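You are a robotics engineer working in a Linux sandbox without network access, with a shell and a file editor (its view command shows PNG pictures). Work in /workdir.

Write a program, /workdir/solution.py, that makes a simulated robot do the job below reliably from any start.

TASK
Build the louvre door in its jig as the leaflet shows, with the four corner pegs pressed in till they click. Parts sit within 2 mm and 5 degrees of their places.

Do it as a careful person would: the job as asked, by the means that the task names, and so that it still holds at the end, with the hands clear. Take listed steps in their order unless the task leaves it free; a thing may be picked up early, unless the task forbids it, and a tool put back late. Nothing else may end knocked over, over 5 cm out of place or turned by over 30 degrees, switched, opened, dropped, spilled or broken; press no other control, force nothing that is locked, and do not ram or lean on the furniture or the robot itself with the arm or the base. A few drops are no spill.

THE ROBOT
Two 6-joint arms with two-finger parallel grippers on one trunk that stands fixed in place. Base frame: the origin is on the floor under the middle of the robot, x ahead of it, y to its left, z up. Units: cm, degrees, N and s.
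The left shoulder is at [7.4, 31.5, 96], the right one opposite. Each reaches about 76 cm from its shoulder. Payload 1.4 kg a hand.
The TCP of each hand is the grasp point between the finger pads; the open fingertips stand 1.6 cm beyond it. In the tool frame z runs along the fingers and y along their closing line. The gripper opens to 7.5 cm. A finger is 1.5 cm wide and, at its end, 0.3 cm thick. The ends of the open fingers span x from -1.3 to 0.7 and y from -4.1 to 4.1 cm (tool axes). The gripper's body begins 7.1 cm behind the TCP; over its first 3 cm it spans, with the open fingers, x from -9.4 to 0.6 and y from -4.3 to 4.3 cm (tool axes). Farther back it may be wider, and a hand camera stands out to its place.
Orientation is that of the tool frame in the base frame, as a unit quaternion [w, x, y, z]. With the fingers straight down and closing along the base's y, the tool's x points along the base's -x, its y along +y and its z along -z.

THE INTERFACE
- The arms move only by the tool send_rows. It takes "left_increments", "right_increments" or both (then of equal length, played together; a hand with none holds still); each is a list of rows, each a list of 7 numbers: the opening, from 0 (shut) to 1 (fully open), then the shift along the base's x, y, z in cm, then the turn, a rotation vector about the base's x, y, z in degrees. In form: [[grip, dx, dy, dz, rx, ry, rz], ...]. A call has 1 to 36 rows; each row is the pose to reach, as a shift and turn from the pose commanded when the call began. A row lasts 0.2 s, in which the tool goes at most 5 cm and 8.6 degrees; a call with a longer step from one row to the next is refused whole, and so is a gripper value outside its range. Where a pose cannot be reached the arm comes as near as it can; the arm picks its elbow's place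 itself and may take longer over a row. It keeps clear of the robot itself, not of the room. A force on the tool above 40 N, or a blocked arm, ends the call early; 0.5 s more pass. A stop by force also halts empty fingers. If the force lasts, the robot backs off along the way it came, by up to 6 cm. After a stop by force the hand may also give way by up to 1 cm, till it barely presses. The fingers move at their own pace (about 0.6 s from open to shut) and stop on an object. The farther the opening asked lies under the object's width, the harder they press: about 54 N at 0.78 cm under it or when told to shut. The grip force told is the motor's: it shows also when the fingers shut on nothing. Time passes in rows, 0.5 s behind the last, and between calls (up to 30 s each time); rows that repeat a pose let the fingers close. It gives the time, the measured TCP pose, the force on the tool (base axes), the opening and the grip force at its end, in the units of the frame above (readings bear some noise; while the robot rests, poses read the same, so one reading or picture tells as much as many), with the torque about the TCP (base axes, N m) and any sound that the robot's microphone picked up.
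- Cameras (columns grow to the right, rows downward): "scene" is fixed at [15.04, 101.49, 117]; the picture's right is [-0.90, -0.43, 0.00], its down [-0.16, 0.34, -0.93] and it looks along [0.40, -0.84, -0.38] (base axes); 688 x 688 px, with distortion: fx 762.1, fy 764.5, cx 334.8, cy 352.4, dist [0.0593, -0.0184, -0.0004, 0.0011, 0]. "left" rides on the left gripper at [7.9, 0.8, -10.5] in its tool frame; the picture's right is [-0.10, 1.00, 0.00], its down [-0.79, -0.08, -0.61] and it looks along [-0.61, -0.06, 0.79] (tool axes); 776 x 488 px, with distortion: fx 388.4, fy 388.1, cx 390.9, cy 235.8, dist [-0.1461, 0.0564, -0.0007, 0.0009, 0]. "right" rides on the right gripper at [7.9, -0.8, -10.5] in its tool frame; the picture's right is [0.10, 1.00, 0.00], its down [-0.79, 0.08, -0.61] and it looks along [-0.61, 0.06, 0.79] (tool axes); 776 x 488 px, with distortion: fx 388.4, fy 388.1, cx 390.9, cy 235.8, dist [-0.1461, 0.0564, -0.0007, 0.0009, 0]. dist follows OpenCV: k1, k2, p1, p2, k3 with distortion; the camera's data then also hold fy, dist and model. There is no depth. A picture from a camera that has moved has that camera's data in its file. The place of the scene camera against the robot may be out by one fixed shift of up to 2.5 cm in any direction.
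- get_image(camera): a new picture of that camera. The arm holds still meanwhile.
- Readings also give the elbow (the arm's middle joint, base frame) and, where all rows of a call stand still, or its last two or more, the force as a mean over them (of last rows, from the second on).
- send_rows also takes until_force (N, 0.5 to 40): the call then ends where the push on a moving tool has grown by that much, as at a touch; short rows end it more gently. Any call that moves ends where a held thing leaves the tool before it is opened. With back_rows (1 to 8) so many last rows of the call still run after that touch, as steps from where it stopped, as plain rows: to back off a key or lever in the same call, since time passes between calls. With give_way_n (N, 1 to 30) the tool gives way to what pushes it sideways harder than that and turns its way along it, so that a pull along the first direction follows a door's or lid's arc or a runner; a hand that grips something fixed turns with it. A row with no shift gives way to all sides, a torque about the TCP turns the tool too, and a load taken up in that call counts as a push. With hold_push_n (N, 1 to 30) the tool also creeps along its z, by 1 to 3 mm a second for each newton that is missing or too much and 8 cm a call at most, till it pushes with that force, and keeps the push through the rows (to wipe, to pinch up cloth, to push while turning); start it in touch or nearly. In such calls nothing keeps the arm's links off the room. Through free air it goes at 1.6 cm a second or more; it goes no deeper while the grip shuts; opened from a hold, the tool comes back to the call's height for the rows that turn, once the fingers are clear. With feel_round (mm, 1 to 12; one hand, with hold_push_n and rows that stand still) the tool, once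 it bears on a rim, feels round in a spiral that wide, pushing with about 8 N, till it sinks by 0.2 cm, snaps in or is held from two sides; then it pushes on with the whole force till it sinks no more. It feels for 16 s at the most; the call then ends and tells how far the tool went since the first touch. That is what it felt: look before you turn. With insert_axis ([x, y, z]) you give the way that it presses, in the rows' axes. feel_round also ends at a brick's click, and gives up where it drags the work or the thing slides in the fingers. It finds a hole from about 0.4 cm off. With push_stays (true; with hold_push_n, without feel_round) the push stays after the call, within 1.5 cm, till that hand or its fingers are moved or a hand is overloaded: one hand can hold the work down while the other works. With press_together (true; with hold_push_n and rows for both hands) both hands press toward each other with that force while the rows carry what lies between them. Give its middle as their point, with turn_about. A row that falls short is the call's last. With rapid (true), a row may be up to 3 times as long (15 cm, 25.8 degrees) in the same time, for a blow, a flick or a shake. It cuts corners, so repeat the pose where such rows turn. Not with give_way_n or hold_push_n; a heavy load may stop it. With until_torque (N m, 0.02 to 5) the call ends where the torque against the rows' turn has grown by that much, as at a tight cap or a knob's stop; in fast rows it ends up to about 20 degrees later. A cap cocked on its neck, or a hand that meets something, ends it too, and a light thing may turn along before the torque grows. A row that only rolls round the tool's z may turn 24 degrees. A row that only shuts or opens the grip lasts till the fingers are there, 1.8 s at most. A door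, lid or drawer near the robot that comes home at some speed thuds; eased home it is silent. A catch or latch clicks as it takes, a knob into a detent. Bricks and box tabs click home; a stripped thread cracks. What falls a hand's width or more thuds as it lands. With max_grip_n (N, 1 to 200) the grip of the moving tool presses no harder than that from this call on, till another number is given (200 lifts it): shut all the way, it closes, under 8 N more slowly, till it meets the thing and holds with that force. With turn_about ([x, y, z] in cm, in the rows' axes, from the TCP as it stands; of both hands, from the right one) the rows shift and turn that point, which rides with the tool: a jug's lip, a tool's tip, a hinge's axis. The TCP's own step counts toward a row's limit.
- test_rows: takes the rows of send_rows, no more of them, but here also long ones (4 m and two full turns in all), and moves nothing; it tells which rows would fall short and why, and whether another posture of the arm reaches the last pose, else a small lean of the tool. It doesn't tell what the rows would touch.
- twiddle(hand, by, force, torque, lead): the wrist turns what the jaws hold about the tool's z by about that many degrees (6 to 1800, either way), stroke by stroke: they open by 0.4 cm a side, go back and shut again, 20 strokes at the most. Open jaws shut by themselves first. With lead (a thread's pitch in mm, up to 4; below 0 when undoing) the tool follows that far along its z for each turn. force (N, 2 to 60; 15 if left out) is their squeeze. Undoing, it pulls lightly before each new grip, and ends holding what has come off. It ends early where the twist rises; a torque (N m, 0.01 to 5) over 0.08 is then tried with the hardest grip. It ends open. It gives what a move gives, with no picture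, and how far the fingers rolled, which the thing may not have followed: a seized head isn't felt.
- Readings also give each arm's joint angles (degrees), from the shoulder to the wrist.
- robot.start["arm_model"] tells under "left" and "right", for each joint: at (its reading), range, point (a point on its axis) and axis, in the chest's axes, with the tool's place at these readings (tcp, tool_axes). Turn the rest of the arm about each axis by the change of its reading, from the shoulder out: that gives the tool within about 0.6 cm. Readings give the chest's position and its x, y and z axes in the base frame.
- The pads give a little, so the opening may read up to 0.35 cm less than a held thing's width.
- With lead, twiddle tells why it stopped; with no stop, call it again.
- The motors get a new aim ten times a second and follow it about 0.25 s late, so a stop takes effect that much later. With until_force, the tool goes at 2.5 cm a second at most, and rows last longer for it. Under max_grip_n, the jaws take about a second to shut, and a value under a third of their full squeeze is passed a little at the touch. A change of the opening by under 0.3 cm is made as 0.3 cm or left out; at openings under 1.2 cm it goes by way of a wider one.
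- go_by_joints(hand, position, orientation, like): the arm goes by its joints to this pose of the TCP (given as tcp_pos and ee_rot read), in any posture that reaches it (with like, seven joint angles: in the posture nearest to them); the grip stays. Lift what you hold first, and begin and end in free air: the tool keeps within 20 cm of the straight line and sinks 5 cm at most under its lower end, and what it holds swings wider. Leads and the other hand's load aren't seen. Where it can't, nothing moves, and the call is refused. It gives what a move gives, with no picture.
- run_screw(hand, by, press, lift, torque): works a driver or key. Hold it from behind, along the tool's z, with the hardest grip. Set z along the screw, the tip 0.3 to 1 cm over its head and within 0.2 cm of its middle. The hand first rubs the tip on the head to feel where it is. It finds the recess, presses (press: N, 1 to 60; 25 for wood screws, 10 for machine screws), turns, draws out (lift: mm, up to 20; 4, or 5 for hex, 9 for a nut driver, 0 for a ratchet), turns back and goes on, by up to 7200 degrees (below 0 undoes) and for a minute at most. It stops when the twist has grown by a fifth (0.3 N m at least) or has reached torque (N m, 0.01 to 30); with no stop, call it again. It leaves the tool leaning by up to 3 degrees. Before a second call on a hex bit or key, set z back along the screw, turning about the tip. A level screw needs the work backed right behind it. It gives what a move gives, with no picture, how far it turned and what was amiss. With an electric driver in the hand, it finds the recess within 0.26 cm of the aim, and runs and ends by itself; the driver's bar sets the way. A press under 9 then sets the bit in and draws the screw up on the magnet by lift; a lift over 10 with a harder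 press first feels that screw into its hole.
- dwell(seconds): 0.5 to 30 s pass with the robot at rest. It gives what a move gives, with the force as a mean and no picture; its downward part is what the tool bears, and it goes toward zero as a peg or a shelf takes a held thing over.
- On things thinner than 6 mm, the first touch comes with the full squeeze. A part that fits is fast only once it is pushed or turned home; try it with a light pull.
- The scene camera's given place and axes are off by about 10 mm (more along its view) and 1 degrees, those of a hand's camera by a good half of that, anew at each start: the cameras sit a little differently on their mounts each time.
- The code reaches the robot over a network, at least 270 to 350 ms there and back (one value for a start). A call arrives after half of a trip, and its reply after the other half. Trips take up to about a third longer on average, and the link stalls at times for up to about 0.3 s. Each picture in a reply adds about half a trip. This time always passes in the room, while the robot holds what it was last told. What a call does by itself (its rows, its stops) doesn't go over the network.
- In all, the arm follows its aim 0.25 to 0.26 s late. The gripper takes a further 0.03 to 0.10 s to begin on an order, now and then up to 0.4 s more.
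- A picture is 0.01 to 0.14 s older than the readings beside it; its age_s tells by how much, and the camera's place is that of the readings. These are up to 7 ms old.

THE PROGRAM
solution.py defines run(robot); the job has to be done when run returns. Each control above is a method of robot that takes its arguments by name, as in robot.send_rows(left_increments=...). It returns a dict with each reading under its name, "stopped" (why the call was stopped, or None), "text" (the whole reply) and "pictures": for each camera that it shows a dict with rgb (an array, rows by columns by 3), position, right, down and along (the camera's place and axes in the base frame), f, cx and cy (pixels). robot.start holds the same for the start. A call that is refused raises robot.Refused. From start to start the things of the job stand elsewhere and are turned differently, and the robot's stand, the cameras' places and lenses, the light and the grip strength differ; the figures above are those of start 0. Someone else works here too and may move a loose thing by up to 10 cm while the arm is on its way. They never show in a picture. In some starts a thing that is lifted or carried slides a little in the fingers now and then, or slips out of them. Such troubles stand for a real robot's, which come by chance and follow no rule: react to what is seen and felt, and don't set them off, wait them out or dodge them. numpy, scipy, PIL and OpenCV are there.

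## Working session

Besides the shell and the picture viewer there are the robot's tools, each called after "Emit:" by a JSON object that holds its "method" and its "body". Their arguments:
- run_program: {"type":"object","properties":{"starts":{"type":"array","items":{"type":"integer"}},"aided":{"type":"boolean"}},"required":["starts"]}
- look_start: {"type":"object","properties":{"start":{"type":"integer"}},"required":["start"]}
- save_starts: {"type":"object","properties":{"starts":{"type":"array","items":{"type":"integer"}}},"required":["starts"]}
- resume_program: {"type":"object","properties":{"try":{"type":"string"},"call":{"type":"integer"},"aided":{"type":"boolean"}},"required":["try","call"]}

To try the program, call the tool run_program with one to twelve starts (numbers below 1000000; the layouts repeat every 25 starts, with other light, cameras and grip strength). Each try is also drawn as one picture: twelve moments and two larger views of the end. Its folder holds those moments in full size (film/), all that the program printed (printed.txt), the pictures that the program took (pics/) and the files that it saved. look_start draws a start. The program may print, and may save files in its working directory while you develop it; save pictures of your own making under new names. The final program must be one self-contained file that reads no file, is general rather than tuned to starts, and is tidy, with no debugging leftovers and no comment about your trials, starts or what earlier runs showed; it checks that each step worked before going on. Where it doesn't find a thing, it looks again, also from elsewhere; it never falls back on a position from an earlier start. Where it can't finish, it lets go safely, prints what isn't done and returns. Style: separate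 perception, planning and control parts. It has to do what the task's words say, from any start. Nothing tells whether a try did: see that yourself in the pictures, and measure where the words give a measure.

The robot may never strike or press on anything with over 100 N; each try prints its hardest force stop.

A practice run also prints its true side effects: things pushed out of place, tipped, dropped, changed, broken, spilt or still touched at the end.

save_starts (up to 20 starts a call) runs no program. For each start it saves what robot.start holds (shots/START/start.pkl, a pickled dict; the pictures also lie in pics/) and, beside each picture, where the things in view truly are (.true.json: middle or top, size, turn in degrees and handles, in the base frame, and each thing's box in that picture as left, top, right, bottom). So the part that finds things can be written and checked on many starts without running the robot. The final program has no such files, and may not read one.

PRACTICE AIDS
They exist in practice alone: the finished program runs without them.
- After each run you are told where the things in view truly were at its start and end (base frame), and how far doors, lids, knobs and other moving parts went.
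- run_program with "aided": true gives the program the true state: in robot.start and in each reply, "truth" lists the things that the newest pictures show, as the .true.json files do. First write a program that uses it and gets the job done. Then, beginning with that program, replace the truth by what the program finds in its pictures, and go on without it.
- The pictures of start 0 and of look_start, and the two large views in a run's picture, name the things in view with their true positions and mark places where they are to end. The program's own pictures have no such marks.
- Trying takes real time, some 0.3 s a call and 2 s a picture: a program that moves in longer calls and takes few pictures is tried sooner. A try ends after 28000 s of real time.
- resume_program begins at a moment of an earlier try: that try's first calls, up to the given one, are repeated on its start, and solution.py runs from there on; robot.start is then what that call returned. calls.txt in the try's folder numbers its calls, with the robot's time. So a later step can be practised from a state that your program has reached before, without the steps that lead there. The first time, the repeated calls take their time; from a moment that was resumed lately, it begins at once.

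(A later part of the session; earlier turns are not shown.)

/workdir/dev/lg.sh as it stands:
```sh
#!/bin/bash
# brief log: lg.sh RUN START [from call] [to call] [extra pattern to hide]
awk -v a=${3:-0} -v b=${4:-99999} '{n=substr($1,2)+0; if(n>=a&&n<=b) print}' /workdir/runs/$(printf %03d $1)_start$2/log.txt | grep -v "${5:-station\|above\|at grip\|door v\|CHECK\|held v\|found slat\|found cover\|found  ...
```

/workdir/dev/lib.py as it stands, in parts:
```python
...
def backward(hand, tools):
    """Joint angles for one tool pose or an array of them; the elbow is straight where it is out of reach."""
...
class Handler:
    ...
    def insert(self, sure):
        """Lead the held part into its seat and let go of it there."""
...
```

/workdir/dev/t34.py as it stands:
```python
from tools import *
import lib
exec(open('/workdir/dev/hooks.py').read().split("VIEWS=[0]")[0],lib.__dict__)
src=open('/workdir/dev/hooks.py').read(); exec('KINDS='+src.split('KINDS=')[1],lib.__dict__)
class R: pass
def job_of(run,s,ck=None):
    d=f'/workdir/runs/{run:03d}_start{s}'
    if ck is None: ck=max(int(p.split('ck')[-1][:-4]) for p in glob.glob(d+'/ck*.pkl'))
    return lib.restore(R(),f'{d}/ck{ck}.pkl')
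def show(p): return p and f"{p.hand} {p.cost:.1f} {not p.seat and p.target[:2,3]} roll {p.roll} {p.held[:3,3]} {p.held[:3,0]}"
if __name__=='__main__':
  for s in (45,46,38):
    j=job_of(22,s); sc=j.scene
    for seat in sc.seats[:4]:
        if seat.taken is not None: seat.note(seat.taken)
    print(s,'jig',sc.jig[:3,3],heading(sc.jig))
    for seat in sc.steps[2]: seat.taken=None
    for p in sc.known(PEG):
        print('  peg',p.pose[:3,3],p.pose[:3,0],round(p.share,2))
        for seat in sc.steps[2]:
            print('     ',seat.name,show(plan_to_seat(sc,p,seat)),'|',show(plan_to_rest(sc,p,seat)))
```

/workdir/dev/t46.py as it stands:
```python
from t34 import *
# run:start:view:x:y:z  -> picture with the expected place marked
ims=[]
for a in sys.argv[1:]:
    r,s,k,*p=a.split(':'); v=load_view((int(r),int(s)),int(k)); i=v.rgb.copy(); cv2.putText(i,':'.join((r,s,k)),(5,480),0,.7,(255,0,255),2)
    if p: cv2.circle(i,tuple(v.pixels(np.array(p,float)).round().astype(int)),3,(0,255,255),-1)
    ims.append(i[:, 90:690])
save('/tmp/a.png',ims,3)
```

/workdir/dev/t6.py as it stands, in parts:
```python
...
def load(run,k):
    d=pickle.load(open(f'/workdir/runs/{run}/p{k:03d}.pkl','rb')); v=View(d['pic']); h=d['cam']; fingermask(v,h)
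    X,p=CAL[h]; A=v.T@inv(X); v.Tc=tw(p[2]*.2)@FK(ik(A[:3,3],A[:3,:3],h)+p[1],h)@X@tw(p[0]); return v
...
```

```bash
cd /workdir; dev/lg.sh 48 208 215 645 "station\|above\|at grip\|door v\|CHECK\|either\|in seat\|press\|haul\|strained\|held v\|review\|RESULT\|find jig" | sed 's/held \[.*//' | cut -c1-150 | head -70
```

```text
[233] close peg [ 48.63 -22.69 75.37] 0.77 102 -> [ 48.52 -22.48 75.87] [0.99 0.14 0.01] 0.92 65 [63, 64]
[237] close peg [ 37.46 -35.49 74.68] 0.77 100 -> [ 37.77 -35.77 74.77] [0.24 0.93 0.27] 0.76 43 [65, 66]
[241] close peg [ 25.23 -35.76 74.46] 0.75 80 -> [ 25.25 -35.81 74.72] [0.39 0.92 0.03] 0.73 47 [67, 68]
[245] close peg [ 36.91 -34.86 75.27] 0.62 53 -> [ 37.78 -35.63 74.8 ] [0.25 0.97 0.06] 0.72 38 [69, 70]
[249] close peg [ 36.89 -34.82 75.3 ] 0.6 48 -> [ 37.78 -35.59 74.77] [0.25 0.97 0.06] 0.72 39 [71, 72]
[253] close peg [ 18.41 -27.29 75.46] 0.77 36 -> [ 18.65 -27.73 75.67] [ 0.77 0.52 -0.37] 0.75 22 [73, 74]
[257] close peg [53.2 3.32 74.81] 0.44 0 -> [52.66 3.41 74.67] [-0.08 -0.91 -0.4 ] -0.01 -19 [75, 76]
[261] close peg [ 17.64 -32.13 74.94] 0.39 -5 -> [ 17.62 -32.76 74.34] [ 0.98 0.09 -0.17] 0.47 2 [77, 78]
[261] found peg [ 48.52 -22.48 75.87] yaw 8 tilt 1 share 0.92
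[261] found peg [ 25.25 -35.81 74.72] yaw 67 tilt 2 share 0.73
[261] found peg [ 37.77 -35.77 74.77] yaw 76 tilt 16 share 0.76
[261] found peg [ 18.65 -27.73 75.67] yaw 34 tilt 23 share 0.75
[261] == far left peg right cost 9.6 to rest [ 37.77 -35.77 74.77] roll 0 
[264] part v79 33 0.6 [ 0.01 0.24 -0.06 0.11 2.48 -0.39]
[285] laid v82 (54, 0.98, ([-0.22, -0.15, 0.13, 0.01, 0.25, -0.45]))
[285] found peg [30.4 14.71 77.35] yaw -94 tilt 0 share 0.95
[285] == far left peg left cost 3.6 to seat [30.4 14.71 77.35] roll 0 
[288] part v83 52 0.87 [-0.11 -0. 0.22 -0. -0.37 -0.22]
[308] DEPTH far left peg 0.8 0.97
[322] DEPTH far left peg 0.76 0.98
[335] DEPTH far left peg -0.18 -0.24
[352] NOTE 352 heard snap
[355] == far right peg right cost 9.6 to rest [ 48.52 -22.48 75.87] roll 0 
[358] part v96 49 0.89 [-0.17 -0.04 -0.09 0. -0.27 0. ]
[372] laid v99 (50, 0.91, ([ 0.29, -0.03, 0.09, -0. , -0.21, -0.78]))
[372] found peg [30.58 14.81 77.35] yaw 86 tilt 0 share 0.89
[372] == far right peg left cost 3.6 to seat [30.58 14.81 77.35] roll 0 
[375] part v100 52 0.87 [-0.02 0.11 0.22 0.01 0.38 0.04]
[390] DEPTH far right peg -0.15 -0.24
[404] NOTE 404 heard snap
[407] == near left peg right cost 10.8 to rest [ 25.25 -35.81 74.72] roll 0 
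[411] part v107 31 0.56 [ 0.17 0.18 -0.15 0.12 0.29 -0.32]
[427] laid v110 (45, 0.82, ([-0.32, 0.19, 0.05, 0. , 0.13, 0.42]))
[427] found peg [30.6 14.92 77.36] yaw -93 tilt 0 share 0.80
[427] == near left peg left cost 3.4 to seat [30.6 14.92 77.36] roll 0 
[430] part v111 52 0.87 [ 0.06 -0. 0.25 0.02 -0.32 -0.49]
[446] DEPTH near left peg -0.03 -0.08
[462] NOTE 462 heard snap
[465] == near right peg right cost 10.8 to rest [ 18.65 -27.73 75.67] roll 0 
[468] part v118 16 0.4 [-0.03 0.31 0.08 0.15 0.8 2.04]
[468] LOST a peg was lost [ 18.65 -27.73 75.67]
[478] close peg [ 18.39 -27.22 75.51] 0.91 67 -> [ 18.54 -27.52 75.65] [ 0.81 0.43 -0.39] 0.7 18 [122, 123]
[482] close peg [56.1 -8.04 78.59] 0.72 33 -> [56.25 -8.03 79.16] [-0.06 0.99 0.1 ] 0.62 24 [124, 125]
[486] close peg [48.69 0.45 78.38] 0.54 13 -> [48.46 1.07 78.78] [ 0.95 -0.04 -0.3 ] 0.47 4 [126, 127]
[490] close peg [ 17.25 -33.49 74.02] 0.53 5 -> [ 17.7 -32.84 74.73] [ 0.94 0.18 -0.28] 0.47 2 [128, 129]
[495] close peg [ 54.71 -11.27 78.31] 0.46 1 -> [ 55.38 -10.16 77.6 ] [-0.54 -0.16 -0.82] 0.37 -11 [130, 131]
[495] found peg [56.25 -8.03 79.16] yaw 93 tilt 6 share 0.62
[495] == near right peg right cost 16.0 to seat [56.25 -8.03 79.16] roll 0 
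[497] part v132 20 0.38 [-0.17 -0.32 -0.21 -0. 6.71 -5.49]
[502] width 0.00
[504] LOST a peg was lost [56.25 -8.03 79.16]
[514] close peg [57.18 -9.05 75.42] 0.62 29 -> [57.25 -9.1 75.54] [ 0.46 0.63 -0.62] 0.33 -17 [136, 137]
[518] close peg [ 54.78 -11.22 73.89] 0.66 22 -> [ 54.83 -11.25 73.85] [0.02 1. 0.01] 0.48 3 [138, 139]
[532] close peg [57.86 -8.52 77.4 ] 0.62 66 -> [58.04 -9.1 77.61] [-0.48 0.02 -0.88] 0.6 23 [145, 146]
[536] close peg [47.31 1.12 77.88] 0.55 25 -> [47.49 1.27 77.62] [ 1. -0.03 -0.01] 0.6 22 [147, 148]
[540] close peg [ 54.86 -11.22 74.11] 0.64 23 -> [ 54.91 -11.35 74.05] [-0. 1. 0.05] 0.43 -1 [149, 150]
[544] close peg [62.24 -9.67 75.25] 0.46 3 -> [61.96 -8.66 76.48] [-0.8 0.51 -0.3 ] 0.02 -50 [151, 152]
[544] found peg [58.04 -9.1 77.61] yaw 178 tilt 72 share 0.60
[544] == near right peg right cost 15.9 to seat [58.04 -9.1 77.61] roll 0 
[547] part v153 27 0.45 [ 0.05 -0.01 0.16 -0.03 -0.48 1.35]
[553] width 0.00
[555] LOST a peg was lost [57.94 -8.97 77.61]
[565] close peg [49.94 0.78 77.08] 0.7 29 -> [49.94 0.86 77.07] [ 1. -0.06 -0.01] 0.91 28 [157, 158]
[565] found peg [49.94 0.86 77.57] yaw -4 tilt 0 share 0.91
[565] == near right peg right cost 21.6 to rest [49.94 0.86 77.57] roll 12 
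[567] part v159 16 0.52 [-0.28 0.06 -0.23 0.01 0.24 -0.05]
[574] width 0.00
[576] LOST a peg was lost [49.67 0.93 77.35]
[588] close peg [ 19.97 -24.39 76.98] 0.83 41 -> [ 18.66 -25.2 77.27] [ 0.65 -0.44 -0.62] 0.8 35 [163, 164]
[594] close peg [ 21.01 -22.83 77.87] 0.73 31 -> [ 19.94 -23.92 78.47] [-0.11 -0.3 -0.95] 0.28 -12 [165, 166]
```

```bash
cd /workdir/dev; python3 t46.py 48:208:74:18.6:-27.6:75.6 48:208:118:18.6:-27.6:75.6 48:208:124:56.2:-8:79 48:208:157:49.9:0.9:77.2 48:208:163:18.7:-25.2:77.2 48:208:123:18.6:-27.6:75.6; python3 -c "
import cv2; i=cv2.imread('/tmp/a.png'); cv2.imwrite('/tmp/a.png',cv2.resize(i,None,fx=.72,fy=.72,interpolation=cv2.INTER_AREA))"; grep -h "close peg" /workdir/runs/047_start183/log.txt | sed 's/  */ /g' | cut -c1-130 | head -12; grep "== .* peg" /workdir/runs/047_start183/log.txt | sed 's/  */ /g' | cut -c1-130
```

```text
[311] close peg [ 48.82 -22.55 75.34] 0.78 105 -> [ 48.66 -22.39 75.72] [-0.99 -0.14 -0.02] 0.9 62 [73, 74]
[315] close peg [ 37.65 -35.34 74.66] 0.71 82 -> [ 37.98 -35.66 74.68] [0.25 0.97 0.04] 0.76 44 [75, 76]
[319] close peg [ 25.39 -35.7 74.48] 0.67 60 -> [ 25.47 -35.77 74.43] [0.38 0.92 0.08] 0.8 49 [77, 78]
[323] close peg [ 37.32 -35.01 75.03] 0.62 56 -> [ 37.8 -35.5 74.5] [0.23 0.97 0.04] 0.71 37 [79, 80]
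[327] close peg [ 37.15 -34.63 75.32] 0.61 51 -> [ 37.77 -35.54 74.61] [-0.24 -0.97 0.01] 0.77 46 [81, 82]
[331] close peg [ 37.12 -34.61 75.33] 0.59 45 -> [ 37.78 -35.44 74.5 ] [ 0.27 0.96 -0.07] 0.59 24 [83, 84]
[335] close peg [ 18.55 -27.23 75.17] 0.76 33 -> [ 18.65 -27.52 75.68] [0.98 0.18 0.08] 0.74 20 [85, 86]
[339] close peg [ 17.48 -32.21 74.8 ] 0.6 9 -> [ 17.48 -32.21 74.8 ] [ 1. -0. -0.03] 0.22 -15 [87, 88]
[339] == far left peg right cost 9.7 to rest [ 18.65 -27.52 75.68] roll 0 held [0.07 0. 1.4 ] [-0.94 -0. -0.34]
[358] == far left peg left cost 3.2 to seat [38.64 14.14 77.41] roll 0 held [-0.34 -0. 1.89] [-0.71 0. 0.71]
[403] == far right peg right cost 9.9 to rest [ 48.66 -22.39 75.72] roll 0 held [-0.12 -0. 1.31] [-0. -1. -0.]
[420] == far right peg left cost 3.7 to seat [30.5 13.86 77.34] roll 0 held [-0.34 0. 1.89] [-0.71 0. 0.71]
[460] == near left peg right cost 12.1 to rest [ 25.47 -35.77 74.49] roll 0 held [-0.06 -0. 1.25] [ 0.98 -0. -0.17]
[482] == near left peg left cost 3.6 to seat [30.26 14.06 77.34] roll 0 held [-0.34 0. 1.89] [-0.71 0. 0.71]
[521] == near right peg right cost 11.3 to rest [ 37.77 -35.54 74.61] roll 0 held [-0.11 0. 1.27] [ 0. -1. 0.]
[542] == near right peg right cost 3.5 to seat [30.18 10.38 77.37] roll 0 held [-0.34 0. 1.9 ] [ 0.71 -0. -0.71]
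```

View /tmp/a.png

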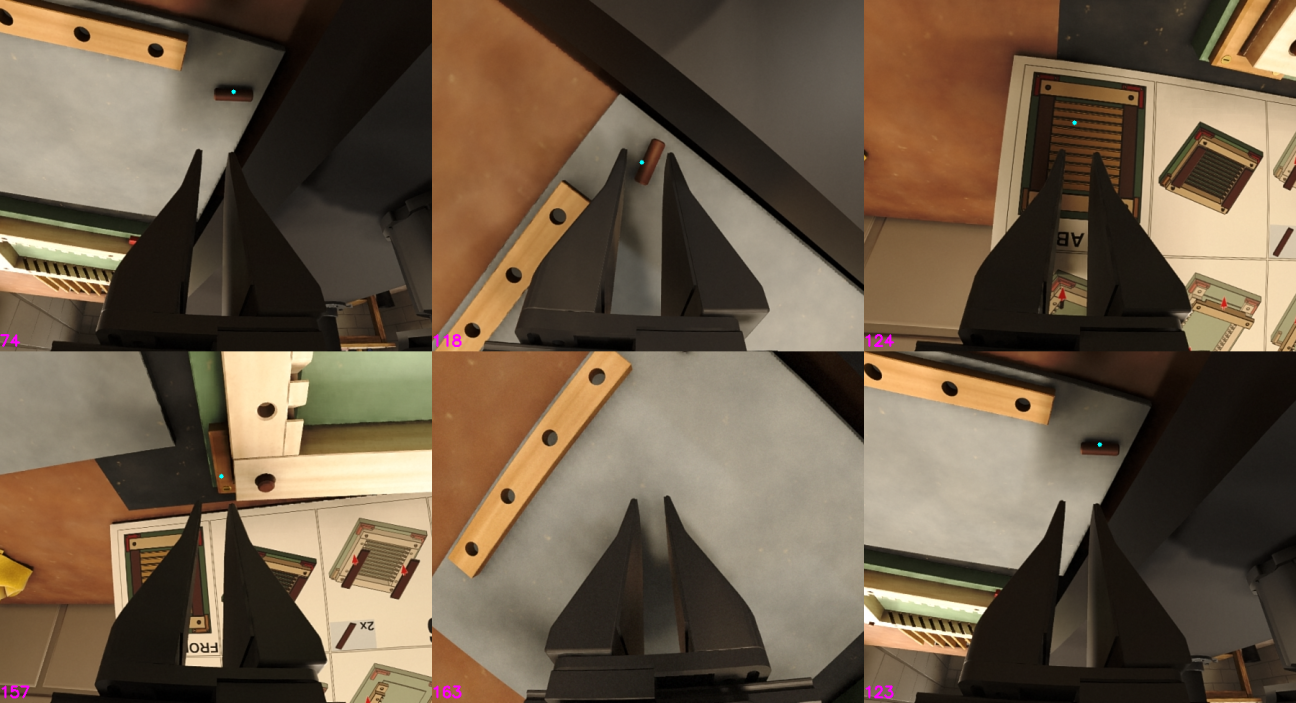

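```bash
cd /workdir/dev; cat > /tmp/t.py <<'EOF'
import sys; sys.path.insert(0,'/workdir/dev')
from t34 import *
R_=pickle.load(open('/tmp/readings.pkl','rb'))
J=np.array([lib.backward(h,r) for f,h,r,o in R_])
for k in np.argsort(-J[:,2])[:400:28]: print(R_[k][0],R_[k][1],J[k].round(0),R_[k][2][:3,3])
EOF
python3 /tmp/t.py; sed -n '/^class Blocks/,/^class Shape/p' /workdir/src/b_shapes.py /workdir/src/a_geometry.py; sed -n '/^def tray_shape/,/^def /p' /workdir/src/b_shapes.py
```

```text
047_start192/v010.pkl left [ 23. -29. 160.  11.  87. -65.] [30.36 22.76 87.48]
048_start198/v083.pkl left [ 36.   1. 151. -19.  96.   5.] [33.84 11.6  83.66]
047_start199/v010.pkl left [ 47. -11. 149.   4.  99. -47.] [30.52 12.5  87.32]
045_start166/v125.pkl left [ 57.  -1. 148.  10. 116. -39.] [27.63 14.66 84.17]
047_start177/v110.pkl left [-31.  21. 148.  22.  51.  65.] [27.4  27.   80.65]
047_start207/v130.pkl left [ 55.  15. 147.  -2. 123. -38.] [30.06 15.34 80.13]
047_start207/v115.pkl left [ -3.  -5. 146.  36.  79.  98.] [27.92 23.57 84.27]
045_start182/v103.pkl left [ -4.  -5. 145.  36.  78.  96.] [28.33 23.64 84.52]
042_start157/v155.pkl right [ 16. -19. 145.  43.  87. -18.] [ 22.84 -25.61  87.12]
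047_start199/v225.pkl right [ 59.  11. 144. -20.  99. -44.] [30.18 -0.96 83.62]
048_start196/v025.pkl left [  6.  -0. 143.  38.  88.  97.] [27.36 22.95 82.76]
045_start167/v208.pkl left [-17. -21. 142.  45. 102.  41.] [24.05 36.45 88.8 ]
048_start195/v104.pkl left [-12.  26. 141.  34.  48.  66.] [25.59 19.88 81.7 ]
042_start153/v187.pkl left [ 44.  22. 140.  -6. 118. -53.] [35.78 16.43 79.43]
048_start195/v105.pkl left [-12.  16. 140.  46.  48.  66.] [25.67 19.92 86.32]
class Blocks:
    """A set of boxes, each with a pose of its middle and its half sizes."""

    def __init__(self, poses=(), halves=()):
        self.poses = np.array(poses, float).reshape(-1, 4, 4)
        self.halves = np.array(halves, float).reshape(-1, 3)

    @staticmethod
    def box(corner, opposite, frame=None):
        corner, opposite = np.array(corner, float), np.array(opposite, float)
        middle = pose((corner + opposite) / 2)
        return Blocks([middle if frame is None else frame @ middle], [np.abs(opposite - corner) / 2])

    def __add__(self, other):
        return Blocks(np.concatenate([self.poses, other.poses]), np.concatenate([self.halves, other.halves]))

    def moved(self, a):
        return Blocks(a @ self.poses, self.halves)

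    def local(self, points):
        return (points[None] - self.poses[:, None, :3, 3]) @ self.poses[:, :3, :3]

    def near(self, point, radius):
        keep = self.distances(np.array([point]))[:, 0] < radius
        return Blocks(self.poses[keep], self.halves[keep])

    def distances(self, points):
        """Signed distance of each point from each box."""
        over = np.abs(self.local(points)) - self.halves[:, None]
        return np.linalg.norm(np.maximum(over, 0), axis=2) + np.minimum(over.max(2), 0)

    def distance(self, points):
        return self.distances(points).min(0, initial=99.0)

    def hide(self, points, eye, slack=0.03):
        """Which points cannot be seen from the eye."""
        start = self.local(points)
        way = self.local(np.array([eye])) - start
        way[np.abs(way) < 1e-9] = 1e-9
        half = self.halves[:, None] - slack
        one, two = (-half - start) / way, (half - start) / way
        enter, leave = np.minimum(one, two).max(2), np.maximum(one, two).min(2)
        return ((enter < leave) & (leave > 0) & (enter < 1)).any(0)
def tray_shape():
    """The tray of the frame's parts; the origin is the middle of its peg holder."""
    shape = Shape()
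    shape.box((-9.5, -1.18, -0.5), (9.5, 1.18, 0.5))
    shape.box((-16.5, -1.88, -1.4), (16.5, 27.16, -0.5))
    for e in BOTH:
        shape.line((-16.5, 12.64 + e * 14.52, -0.5), (16.5, 12.64 + e * 14.52, -0.5), 16)
        shape.line((e * 16.5, -1.88, -0.5), (e * 16.5, 27.16, -0.5), 16)
        shape.line((-9.5, e * 1.18, 0.5), (9.5, e * 1.18, 0.5), 14)
        shape.line((e * 9.5, -1.18, 0.5), (e * 9.5, 1.18, 0.5), 4)
        for x in (2.5, 7.5):
            shape.circle((e * x, 0, 0.5), 0.51, 10)
    return shape


FINGER_TIP, FINGER_FRONT, FINGER_REAR = 1.6, 0.6, -0.72
# Sections of a finger: place along the tool's z, rear edge along x, thickness.
FINGER_SECTIONS = [(1.6, -0.72, 0.28), (-1.1, -3.0, 0.75), (-5.0, -6.4, 2.4), (-6.1, -9.4, 2.4)]


def gripper_pieces(opening):
```

```bash
cd /workdir; wc -l src/*.py; cat src/a_geometry.py src/b_shapes.py src/c_arm.py
```

```text
   144 src/a_geometry.py
   211 src/b_shapes.py
   143 src/c_arm.py
   285 src/d_perception.py
   216 src/e_parts.py
   269 src/e_scene.py
   408 src/f_planning.py
   187 src/h_control.py
   168 src/i_scout.py
   239 src/j_handler.py
   146 src/k_job.py
  2416 total
"""Build the louvre door in its jig: stiles, rails, pegs, slats, cover strips.

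Parts of this file: geometry, shapes, arm model, perception, planning, control, the job.
Lengths are in cm, angles in degrees.  A pose is a 4 x 4 matrix; a twist is a shift and a rotation vector.
"""
import contextlib
import copy
import dataclasses
import functools
import itertools

import cv2
import numpy as np
from scipy.spatial.transform import Rotation

HANDS = ("left", "right")
OTHER = {"left": "right", "right": "left"}
UP = np.array([0.0, 0.0, 1.0])
RANDOM = np.random.default_rng(0)


class Trouble(Exception):
    """A step did not work out."""


# ======================================================================================
# Geometry
# ======================================================================================

def rot(x=0.0, y=0.0, z=0.0):
    """Rotation matrix of a rotation vector."""
    return cv2.Rodrigues(np.radians([x, y, z]))[0]


def rotvec(matrix):
    return np.degrees(Rotation.from_matrix(matrix).as_rotvec())


def pose(position=(0, 0, 0), matrix=None):
    out = np.eye(4)
    out[:3, 3] = position
    if matrix is not None:
        out[:3, :3] = matrix
    return out


def shift(x=0.0, y=0.0, z=0.0):
    return pose((x, y, z))


def turn(x=0.0, y=0.0, z=0.0):
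    return pose(matrix=rot(x, y, z))


def inverse(a):
    return np.linalg.inv(a)


def apply(a, points):
    return np.asarray(points, float) @ a[:3, :3].T + a[:3, 3]


def from_twist(twist):
    return pose(twist[:3], rot(*twist[3:]))


def to_twist(a):
    return np.r_[a[:3, 3], rotvec(a[:3, :3])]


def between(a, b, share):
    """The pose that lies this share of the way from a to b."""
    return a @ from_twist(to_twist(inverse(a) @ b) * share)


def heading(a):
    return np.degrees(np.arctan2(a[1, 0], a[0, 0]))


def tilt(a):
    return np.degrees(np.arccos(np.clip(a[2, 2], -1, 1)))


def level(a, z=None):
    """The same place and heading, lying flat."""
    return pose((a[0, 3], a[1, 3], a[2, 3] if z is None else z), rot(z=heading(a)))


def spread(*sigmas):
    """Covariance of a twist with these six standard deviations."""
    return np.diag(np.square(np.array(sigmas, float)))


def carry_spread(cov, frame):
    """Covariance of a twist about `frame`, as seen in the frame that `frame` is given in."""
    adjoint = np.zeros((6, 6))
    adjoint[:3, :3] = adjoint[3:, 3:] = frame[:3, :3]
    adjoint[:3, 3:] = np.radians(np.cross(frame[:3, 3], frame[:3, :3].T).T)
    return adjoint @ cov @ adjoint.T


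class Blocks:
    """A set of boxes, each with a pose of its middle and its half sizes."""

    def __init__(self, poses=(), halves=()):
        self.poses = np.array(poses, float).reshape(-1, 4, 4)
        self.halves = np.array(halves, float).reshape(-1, 3)

    @staticmethod
    def box(corner, opposite, frame=None):
        corner, opposite = np.array(corner, float), np.array(opposite, float)
        middle = pose((corner + opposite) / 2)
        return Blocks([middle if frame is None else frame @ middle], [np.abs(opposite - corner) / 2])

    def __add__(self, other):
        return Blocks(np.concatenate([self.poses, other.poses]), np.concatenate([self.halves, other.halves]))

    def moved(self, a):
        return Blocks(a @ self.poses, self.halves)

    def local(self, points):
        return (points[None] - self.poses[:, None, :3, 3]) @ self.poses[:, :3, :3]

    def near(self, point, radius):
        keep = self.distances(np.array([point]))[:, 0] < radius
        return Blocks(self.poses[keep], self.halves[keep])

    def distances(self, points):
        """Signed distance of each point from each box."""
        over = np.abs(self.local(points)) - self.halves[:, None]
        return np.linalg.norm(np.maximum(over, 0), axis=2) + np.minimum(over.max(2), 0)

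    def distance(self, points):
        return self.distances(points).min(0, initial=99.0)

    def hide(self, points, eye, slack=0.03):
        """Which points cannot be seen from the eye."""
        start = self.local(points)
        way = self.local(np.array([eye])) - start
        way[np.abs(way) < 1e-9] = 1e-9
        half = self.halves[:, None] - slack
        one, two = (-half - start) / way, (half - start) / way
        enter, leave = np.minimum(one, two).max(2), np.maximum(one, two).min(2)
        return ((enter < leave) & (leave > 0) & (enter < 1)).any(0)


# ======================================================================================
# Shapes: a part has its origin in its middle and its length along x
# ======================================================================================

BENCH, TRAY_TOP, JIG_FLOOR = 74.0, 74.9, 76.6
PANEL, DOOR_TOP, SLANT = 0.25, 2.8, 35.0
BOTH = (1, -1)


class Shape:
    """Edge samples and solid blocks of a rigid thing."""

    def __init__(self):
        self.points, self.tangents, self.blocks = np.zeros((0, 3)), np.zeros((0, 3)), Blocks()

    def add_edges(self, points, tangents):
        self.points = np.vstack([self.points, points])
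        self.tangents = np.vstack([self.tangents, np.broadcast_to(tangents, np.shape(points))])

    def line(self, start, end, count):
        start, way = np.array(start, float), np.subtract(end, start)
        self.add_edges(start + np.outer(np.arange(1, count + 1) / (count + 1), way), way / np.linalg.norm(way))

    def circle(self, middle, radius, count=12):
        angles = np.arange(count) * 2 * np.pi / count
        self.add_edges(middle + radius * np.c_[np.cos(angles), np.sin(angles), 0 * angles],
                       np.c_[-np.sin(angles), np.cos(angles), 0 * angles])

    def box(self, corner, opposite):
        self.blocks += Blocks.box(corner, opposite)

    def include(self, other, place):
        self.add_edges(apply(place, other.points), other.tangents @ place[:3, :3].T)
        self.blocks += other.blocks.moved(place)

    def edges(self, eye):
        return self.points, self.tangents


class PegShape(Shape):
    """A chamfered cylinder, whose outline depends on where it is seen from."""

    RADIUS, HALF, CHAMFER = 0.49, 1.5, 0.11

    def __init__(self):
        super().__init__()
        self.box((-self.HALF, -0.33, -0.33), (self.HALF, 0.33, 0.33))

    def edges(self, eye):
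        outline, shoulder = Shape(), self.HALF - self.CHAMFER
        facing, graze = np.arctan2(eye[2], eye[1]), np.arccos(min(self.RADIUS / np.hypot(eye[1], eye[2]), 1))
        angles = facing + np.arange(20) * np.pi / 10
        radial = np.c_[0 * angles, np.cos(angles), np.sin(angles)]
        for end in BOTH:
            flank = self.RADIUS * np.array([0, np.cos(facing + end * graze), np.sin(facing + end * graze)])
            outline.line(flank - (shoulder, 0, 0), flank + (shoulder, 0, 0), 10)
            axial = np.array([end, 0, 0])
            for reach, radius, face in ((shoulder, self.RADIUS, radial), (self.HALF, self.RADIUS - self.CHAMFER, axial)):
                ring = reach * axial + radius * radial
                seen = (((eye - ring) * face).sum(1) > 0) != (((eye - ring) * (radial + axial)).sum(1) > 0)
                seen |= face is axial and eye @ axial > 0.55 * np.linalg.norm(eye)
                outline.add_edges(ring[seen], np.cross([1, 0, 0], radial[seen]))
        return outline.points, outline.tangents


def jig_shape():
    """The origin is the middle of the jig's floor; x points away from the red corners."""
    shape, length, width, depth = Shape(), 16.1, 13.3, JIG_FLOOR - BENCH
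    shape.box((-length, -width, -depth), (length, width, 0))
    shape.box((-10.75, -7.75, 0), (10.75, 7.75, PANEL))
    for e in BOTH:
        for x, y, z, count in ((length, width, 0, 24), (length, width, -depth, 20), (10.75, 7.75, PANEL, 12)):
            shape.line((-x, e * y, z), (x, e * y, z), count)
            shape.line((e * x, -y, z), (e * x, y, z), count - 4)
        for t in BOTH:
            shape.line((e * length, t * width, 0), (e * length, t * width, -depth), 3)
            for z, bevel, sides in ((0, 0, 6), (0.79, 0, 2), (0.98, 0.21, 6)):
                x, y = 14.59 + bevel, 11.59 + bevel
                ring = [(10.37, y), (x, y), (x, 7.37), (15.78, 7.37), (15.78, 12.78), (10.37, 12.78), (10.37, y)]
                for a, b, count in zip(ring, ring[1:], (6, 6, 2, 8, 8, 2)[:sides]):
                    shape.line((e * a[0], t * a[1], z), (e * b[0], t * b[1], z), count)
                for corner in ((10.37, y), (x, 7.37)) if z else ():
                    shape.box((e * corner[0], t * corner[1], 0), (e * 15.78, t * 12.78, z))
    return shape


def stile_shape(side):
    """The slots open toward -y on the left stile (side 1), toward +y on the right one, and sink toward +x."""
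    shape, slope = Shape(), np.tan(np.radians(SLANT))
    outer, inner, back = 1.8 * side, -1.8 * side, -1.0 * side
    shape.box((-14.5, -1.8, -1.4), (14.5, 1.8, -0.08))
    shape.box((-10.88, -1.8, -0.08), (10.88, 1.8, 1.32))
    shape.line((-10.88, outer, 1.38), (10.88, outer, 1.38), 24)
    for e in BOTH:
        shape.line((-14.5, e * 1.8, -1.4), (14.5, e * 1.8, -1.4), 16)
        for y in (outer, inner):
            shape.line((e * 10.88, y, 0), (e * 14.5, y, 0), 5)
            shape.line((e * 10.88, y, 0), (e * 10.88, y, 1.4), 2)
            shape.line((e * 14.5, y, 0), (e * 14.5, y, -1.4), 2)
        for x, z in ((14.5, -1.4), (14.5, 0), (10.88, 0), (10.88, 1.4)):
            shape.line((e * x, -1.8, z), (e * x, 1.8, z), 6)
        shape.circle((e * 12.7, 0, -0.08), 0.5, 10)
        shape.circle((e * 8.0, 0, 1.32), 0.41, 8)
    for x in np.arange(-9, 10, 2.0):
        shape.line((x - 0.39, inner, 1.37), (x - 0.39, back, 1.37), 2)
        shape.line((x - 1.2, back, 1.38), (x - 0.39, back, 1.38), 1)
        shape.line((x - 0.39, inner, 1.4), (x + 0.5, inner, 1.4), 1)
        for wall in (x - 0.22, x + 0.57):
            shape.line((wall - 1.2 * slope, inner, 1.2), (wall + 0.8 * slope, inner, -0.8), 3)
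    return shape


def rail_shape():
    shape = Shape()
    shape.box((-11.5, -1.8, 0), (11.5, 1.8, 1.4))
    shape.box((-7.88, -1.78, -1.4), (7.88, 1.78, 0))
    for e in BOTH:
        shape.line((-11.5, e * 1.8, 1.4), (11.5, e * 1.8, 1.4), 26)
        shape.line((-7.88, e * 1.78, -1.4), (7.88, e * 1.78, -1.4), 12)
        for x, z in ((11.5, 1.4), (11.5, 0), (7.88, -1.4)):
            shape.line((e * x, -1.8, z), (e * x, 1.8, z), 6)
        for y in (1.79, -1.79):
            shape.line((e * 7.88, y, 0), (e * 11.5, y, 0), 4)
            shape.line((e * 7.88, y, 0), (e * 7.88, y, -1.4), 2)
            shape.line((e * 11.5, y, 0), (e * 11.5, y, 1.4), 2)
        shape.circle((e * 9.7, 0, 1.4), 0.5, 12)
    return shape


def slat_shape():
    """Seen edge-on, a slat's ends are told from what lies behind by where its long edges stop: they are sampled closely there."""
    shape, along = Shape(), 8.47 * np.sin(np.radians(np.linspace(-80, 80, 22)))
    for y, z in ((0.31, 1.11), (0.15, 1.3)):
        shape.box((-8.55, -y, -z), (8.55, y, z))
    for a, b in itertools.product(BOTH, BOTH):
        for y, z in ((0.31, 1.11), (0.15, 1.3)):
            shape.add_edges([(x, a * y, b * z) for x in along], (1, 0, 0))
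        shape.line((a * 8.54, b * 0.31, -1.3), (a * 8.54, b * 0.31, 1.3), 5)
        shape.line((a * 8.65, -0.16, b * 1.18), (a * 8.65, 0.16, b * 1.18), 8)
        shape.line((a * 8.54, -0.16, b * 1.3), (a * 8.54, 0.16, b * 1.3), 4)
    return shape


def strip_shape():
    """The origin is the middle of the board; the dowels point down."""
    shape = Shape()
    shape.box((-10.8, -1.66, -0.42), (10.8, 1.66, 0.36))
    for e in BOTH:
        for z in (-0.42, 0.36):
            shape.line((-10.8, e * 1.68, z), (10.8, e * 1.68, z), 14)
        for z in (-0.42, 0.42):
            shape.line((e * 10.8, -1.7, z), (e * 10.8, 1.7, z), 10)
        for y in (1.69, -1.69):
            shape.line((e * 10.8, y, -0.5), (e * 10.8, y, 0.42), 3)
        shape.circle((e * 8.0, 0, -1.44), 0.36, 8)
        shape.box((e * 8.0 - 0.25, -0.25, -1.44), (e * 8.0 + 0.25, 0.25, -0.42))
    return shape


def tray_shape():
    """The tray of the frame's parts; the origin is the middle of its peg holder."""
    shape = Shape()
    shape.box((-9.5, -1.18, -0.5), (9.5, 1.18, 0.5))
    shape.box((-16.5, -1.88, -1.4), (16.5, 27.16, -0.5))
    for e in BOTH:
        shape.line((-16.5, 12.64 + e * 14.52, -0.5), (16.5, 12.64 + e * 14.52, -0.5), 16)
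        shape.line((e * 16.5, -1.88, -0.5), (e * 16.5, 27.16, -0.5), 16)
        shape.line((-9.5, e * 1.18, 0.5), (9.5, e * 1.18, 0.5), 14)
        shape.line((e * 9.5, -1.18, 0.5), (e * 9.5, 1.18, 0.5), 4)
        for x in (2.5, 7.5):
            shape.circle((e * x, 0, 0.5), 0.51, 10)
    return shape


FINGER_TIP, FINGER_FRONT, FINGER_REAR = 1.6, 0.6, -0.72
# Sections of a finger: place along the tool's z, rear edge along x, thickness.
FINGER_SECTIONS = [(1.6, -0.72, 0.28), (-1.1, -3.0, 0.75), (-5.0, -6.4, 2.4), (-6.1, -9.4, 2.4)]


def gripper_pieces(opening):
    """Points whose convex hulls cover the fingers and the gripper's body, in the tool frame."""
    pieces = []
    for side in BOTH:
        rings = [np.array([(x, side * (opening / 2 + y), z) for x in (FINGER_FRONT, rear) for y in (0, thick)])
                 for z, rear, thick in FINGER_SECTIONS]
        pieces += [np.vstack([a, (a + b) / 2, b]) for a, b in zip(rings, rings[1:])]
    pieces.append(np.array(list(itertools.product((0.7, -9.4), np.linspace(-3.7, 3.7, 5), (-6.1, -7.1)))))
    pieces.append(np.array(list(itertools.product((0.3, -9.4), np.linspace(-4.5, 4.5, 5), (-7.1, -10.1)))))
    return pieces


def finger_shape(hand, opening):
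    """The outlines of the fingers as the hand's camera sees them."""
    shape = Shape()
    for side in BOTH:
        def at(x, y, z):
            return x, side * SIDE[hand] * (opening / 2 + y), z

        front, tip = at(FINGER_FRONT, 0, FINGER_TIP), at(FINGER_FRONT, 0.278, FINGER_TIP)
        knee, rear = at(FINGER_FRONT, 0.753, -1.1), at(-0.726, 0, FINGER_TIP)
        shape.line(front, tip, 3)
        shape.line(tip, knee, 12)
        shape.line(knee, at(FINGER_FRONT, 1.96, -4.0), 14)
        if opening > 2:
            shape.line(front, rear, 5)
            shape.line(rear, at(-4.17, 0.146, -2.5), 16)
        if side < 0 and opening > 4:
            shape.line(at(FINGER_FRONT, 0.5, -6.094), at(FINGER_FRONT, 2.2, -6.094), 8)
    return shape


# ======================================================================================
# Arm model
# ======================================================================================

SIDE = {"left": 1, "right": -1}
JOINT_LOW = np.array([-148.0, -88, 2, -88, 2, -118])
JOINT_HIGH = np.array([173.0, 118, 175, 88, 178, 118])
JOINT_STIFFNESS = np.array([90.0, 110, 85, 10, 10, 10])  # N m per radian
SHOULDER_OFFSET, UPPER_ARM, FOREARM, ELBOW_BEND, WRIST_LINK = 2.0, 26.4, 25.225, 13.76, 7.4
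WRIST_TO_TCP = np.array([4.4, 0, 16.6])


def arm_base(hand):
    return np.array([6.0, 30.0 * SIDE[hand], 96.0])


def arm_points(hand, joints):
    """Shoulder, elbow, wrist pitch joint and wrist middle, and the tool's axes."""
    side = SIDE[hand]
    swing = rot(z=-side * joints[0])
    pitches = np.radians([joints[1], joints[1] + joints[2] - ELBOW_BEND, joints[1] + joints[2] + joints[3]])
    links = np.array([UPPER_ARM, FOREARM, WRIST_LINK])[:, None] * np.c_[np.sin(pitches), np.zeros(3), np.cos(pitches)]
    points = np.cumsum(np.vstack([[SHOULDER_OFFSET, 0, 0], links]), 0) @ swing.T + arm_base(hand)
    axes = swing @ rot(y=np.degrees(pitches[2])) @ rot(x=-side * (joints[4] - 90)) @ rot(z=-side * joints[5])
    return points, axes


def forward(hand, joints):
    points, axes = arm_points(hand, joints)
    return pose(points[3] + axes @ WRIST_TO_TCP, axes)


def backward(hand, tools):
    """Joint angles for one tool pose or an array of them; the elbow is straight where it is out of reach."""
    side, axes = SIDE[hand], tools[..., :3, :3]
    wrist = tools[..., :3, 3] - axes @ WRIST_TO_TCP - arm_base(hand)
    swing = np.arctan2(wrist[..., 1], wrist[..., 0])
    cos, sin = np.cos(swing)[..., None], np.sin(swing)[..., None]
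    outward, across = cos * axes[..., 0, :] + sin * axes[..., 1, :], cos * axes[..., 1, :] - sin * axes[..., 0, :]
    pitch = np.arctan2(outward[..., 2], axes[..., 2, 2]) % (2 * np.pi)
    out = np.hypot(wrist[..., 0], wrist[..., 1]) - SHOULDER_OFFSET - WRIST_LINK * np.sin(pitch)
    up = wrist[..., 2] - WRIST_LINK * np.cos(pitch)
    bend = np.clip((out ** 2 + up ** 2 - UPPER_ARM ** 2 - FOREARM ** 2) / (2 * UPPER_ARM * FOREARM), -1, 1)
    elbow = np.arccos(bend)
    lift = np.arctan2(out, up) - np.arctan2(FOREARM * np.sin(elbow), UPPER_ARM + FOREARM * bend)
    elbow = elbow + np.radians(ELBOW_BEND)
    return np.degrees(np.stack([-side * swing, lift, elbow, pitch - lift - elbow,
                                np.pi / 2 + side * np.arcsin(np.clip(across[..., 2], -1, 1)),
                                -side * np.arctan2(across[..., 0], across[..., 1])], -1))


def give(hand, joints, force):
    """By how much the soft joints yield when the fingertips push with this force."""
    tips = np.array([apply(forward(hand, joints + step), (0, 0, FINGER_TIP)) for step in np.vstack([np.zeros(6), np.eye(6) * 0.01])])
    torques = np.degrees(tips[1:] - tips[0]) @ force
    return np.degrees(torques / JOINT_STIFFNESS)


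def joint_room(joints):
    """Degrees left to the nearest joint limit or to a straight elbow; negative if there is none."""
    room = np.minimum(joints - JOINT_LOW, JOINT_HIGH - joints).min(-1)
    return np.minimum(room, (joints[..., 2] - ELBOW_BEND - 10) / 2)


class Calibration:
    """Maps joint readings to true tool poses: joint offsets, sag and the arm's foot, learnt from sightings of the jig."""

    ARM_SIGMAS = [1.5, 1.5, 1.5, 2.5, 2.5, 3.5] + [0.7, 0.7, 1.5, 1.0] + [0.5, 0.4, 0.3, 0.6, 0.6, 0.3]
    SIZE = len(ARM_SIGMAS)

    def __init__(self):
        self.state = np.zeros(2 * self.SIZE + 3)
        self.cov = np.diag(np.square(self.ARM_SIGMAS * 2 + [1.0] * 3))
        self.forget_jig(np.eye(4))

    def forget_jig(self, guess):
        self.state[-3:] = guess[0, 3], guess[1, 3], heading(guess)
        self.hold_jig()
        self.loosen_jig(5, 10)

    def hold_jig(self):
        self.cov[-3:], self.cov[:, -3:] = 0, 0

    def loosen_jig(self, distance, angle):
        self.cov[-3:, -3:] += np.diag(np.square([distance, distance, angle]))

    def jig(self, state=None):
        x, y, yaw = (self.state if state is None else state)[-3:]
        return pose((x, y, JIG_FLOOR), rot(z=yaw))

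    def tool(self, hand, joints, state=None):
        own = (self.state if state is None else state)[self.SIZE * HANDS.index(hand):][:self.SIZE]
        points, axes = arm_points(hand, joints)
        weight = points[3] + 5 * axes[:, 2]
        hinge = np.cross([0, 0, 1], points[0] - arm_base(hand)) / SHOULDER_OFFSET
        hinges = np.array([hinge, hinge, hinge, -SIDE[hand] * np.cross(hinge, points[3] - points[2]) / WRIST_LINK])
        levers = np.einsum("ij,ij->i", np.cross(weight - points, [0, 0, -1]), hinges)
        sag = np.r_[0, own[6:10] * (levers - [35, 25, 0, 0]) / [20, 20, 12, 12], 0]
        foot = pose(arm_base(hand))
        return foot @ from_twist(own[10:]) @ inverse(foot) @ forward(hand, joints + own[:6] + sag)

    def truly(self, hand, reading):
        """The true pose of the tool for a pose that is read."""
        joints = backward(hand, reading)
        return self.tool(hand, joints) @ inverse(forward(hand, joints)) @ reading

    def as_read(self, hand, tool):
        """The pose that is read when the tool truly has this one."""
        reading = tool
        for _ in range(4):
            reading = tool @ inverse(self.truly(hand, reading)) @ reading
        return reading

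    def room(self, hand, tools):
        """About how far the joints stay from their limits at these true poses."""
        joints = backward(hand, tools)
        return np.minimum(joint_room(joints), joint_room(joints - self.state[self.SIZE * HANDS.index(hand):][:6]))

    def slopes(self, function):
        here = inverse(function(self.state))
        return np.stack([to_twist(here @ function(self.state + step)) / 0.01
                         for step in np.eye(len(self.state)) * 0.01], 1)

    def tool_spread(self, hand, joints):
        """How far the tool may be from where it is thought to be, relative to the jig."""
        slopes = self.slopes(lambda state: inverse(self.jig(state)) @ self.tool(hand, joints, state))
        return slopes @ self.cov @ slopes.T

    def learn(self, hand, joints, tool_in_jig, cov):
        """Take in one measured pose of the tool relative to the jig."""
        def predicted(state):
            return inverse(self.jig(state)) @ self.tool(hand, joints, state)

        before = self.state.copy()
        for _ in range(2):
            slopes = self.slopes(predicted)
            miss = to_twist(inverse(predicted(self.state)) @ tool_in_jig) + slopes @ (self.state - before)
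            gain = self.cov @ slopes.T @ np.linalg.inv(slopes @ self.cov @ slopes.T + cov)
            self.state = before + gain @ miss
        self.cov = self.cov - gain @ slopes @ self.cov
        self.cov = (self.cov + self.cov.T) / 2
```

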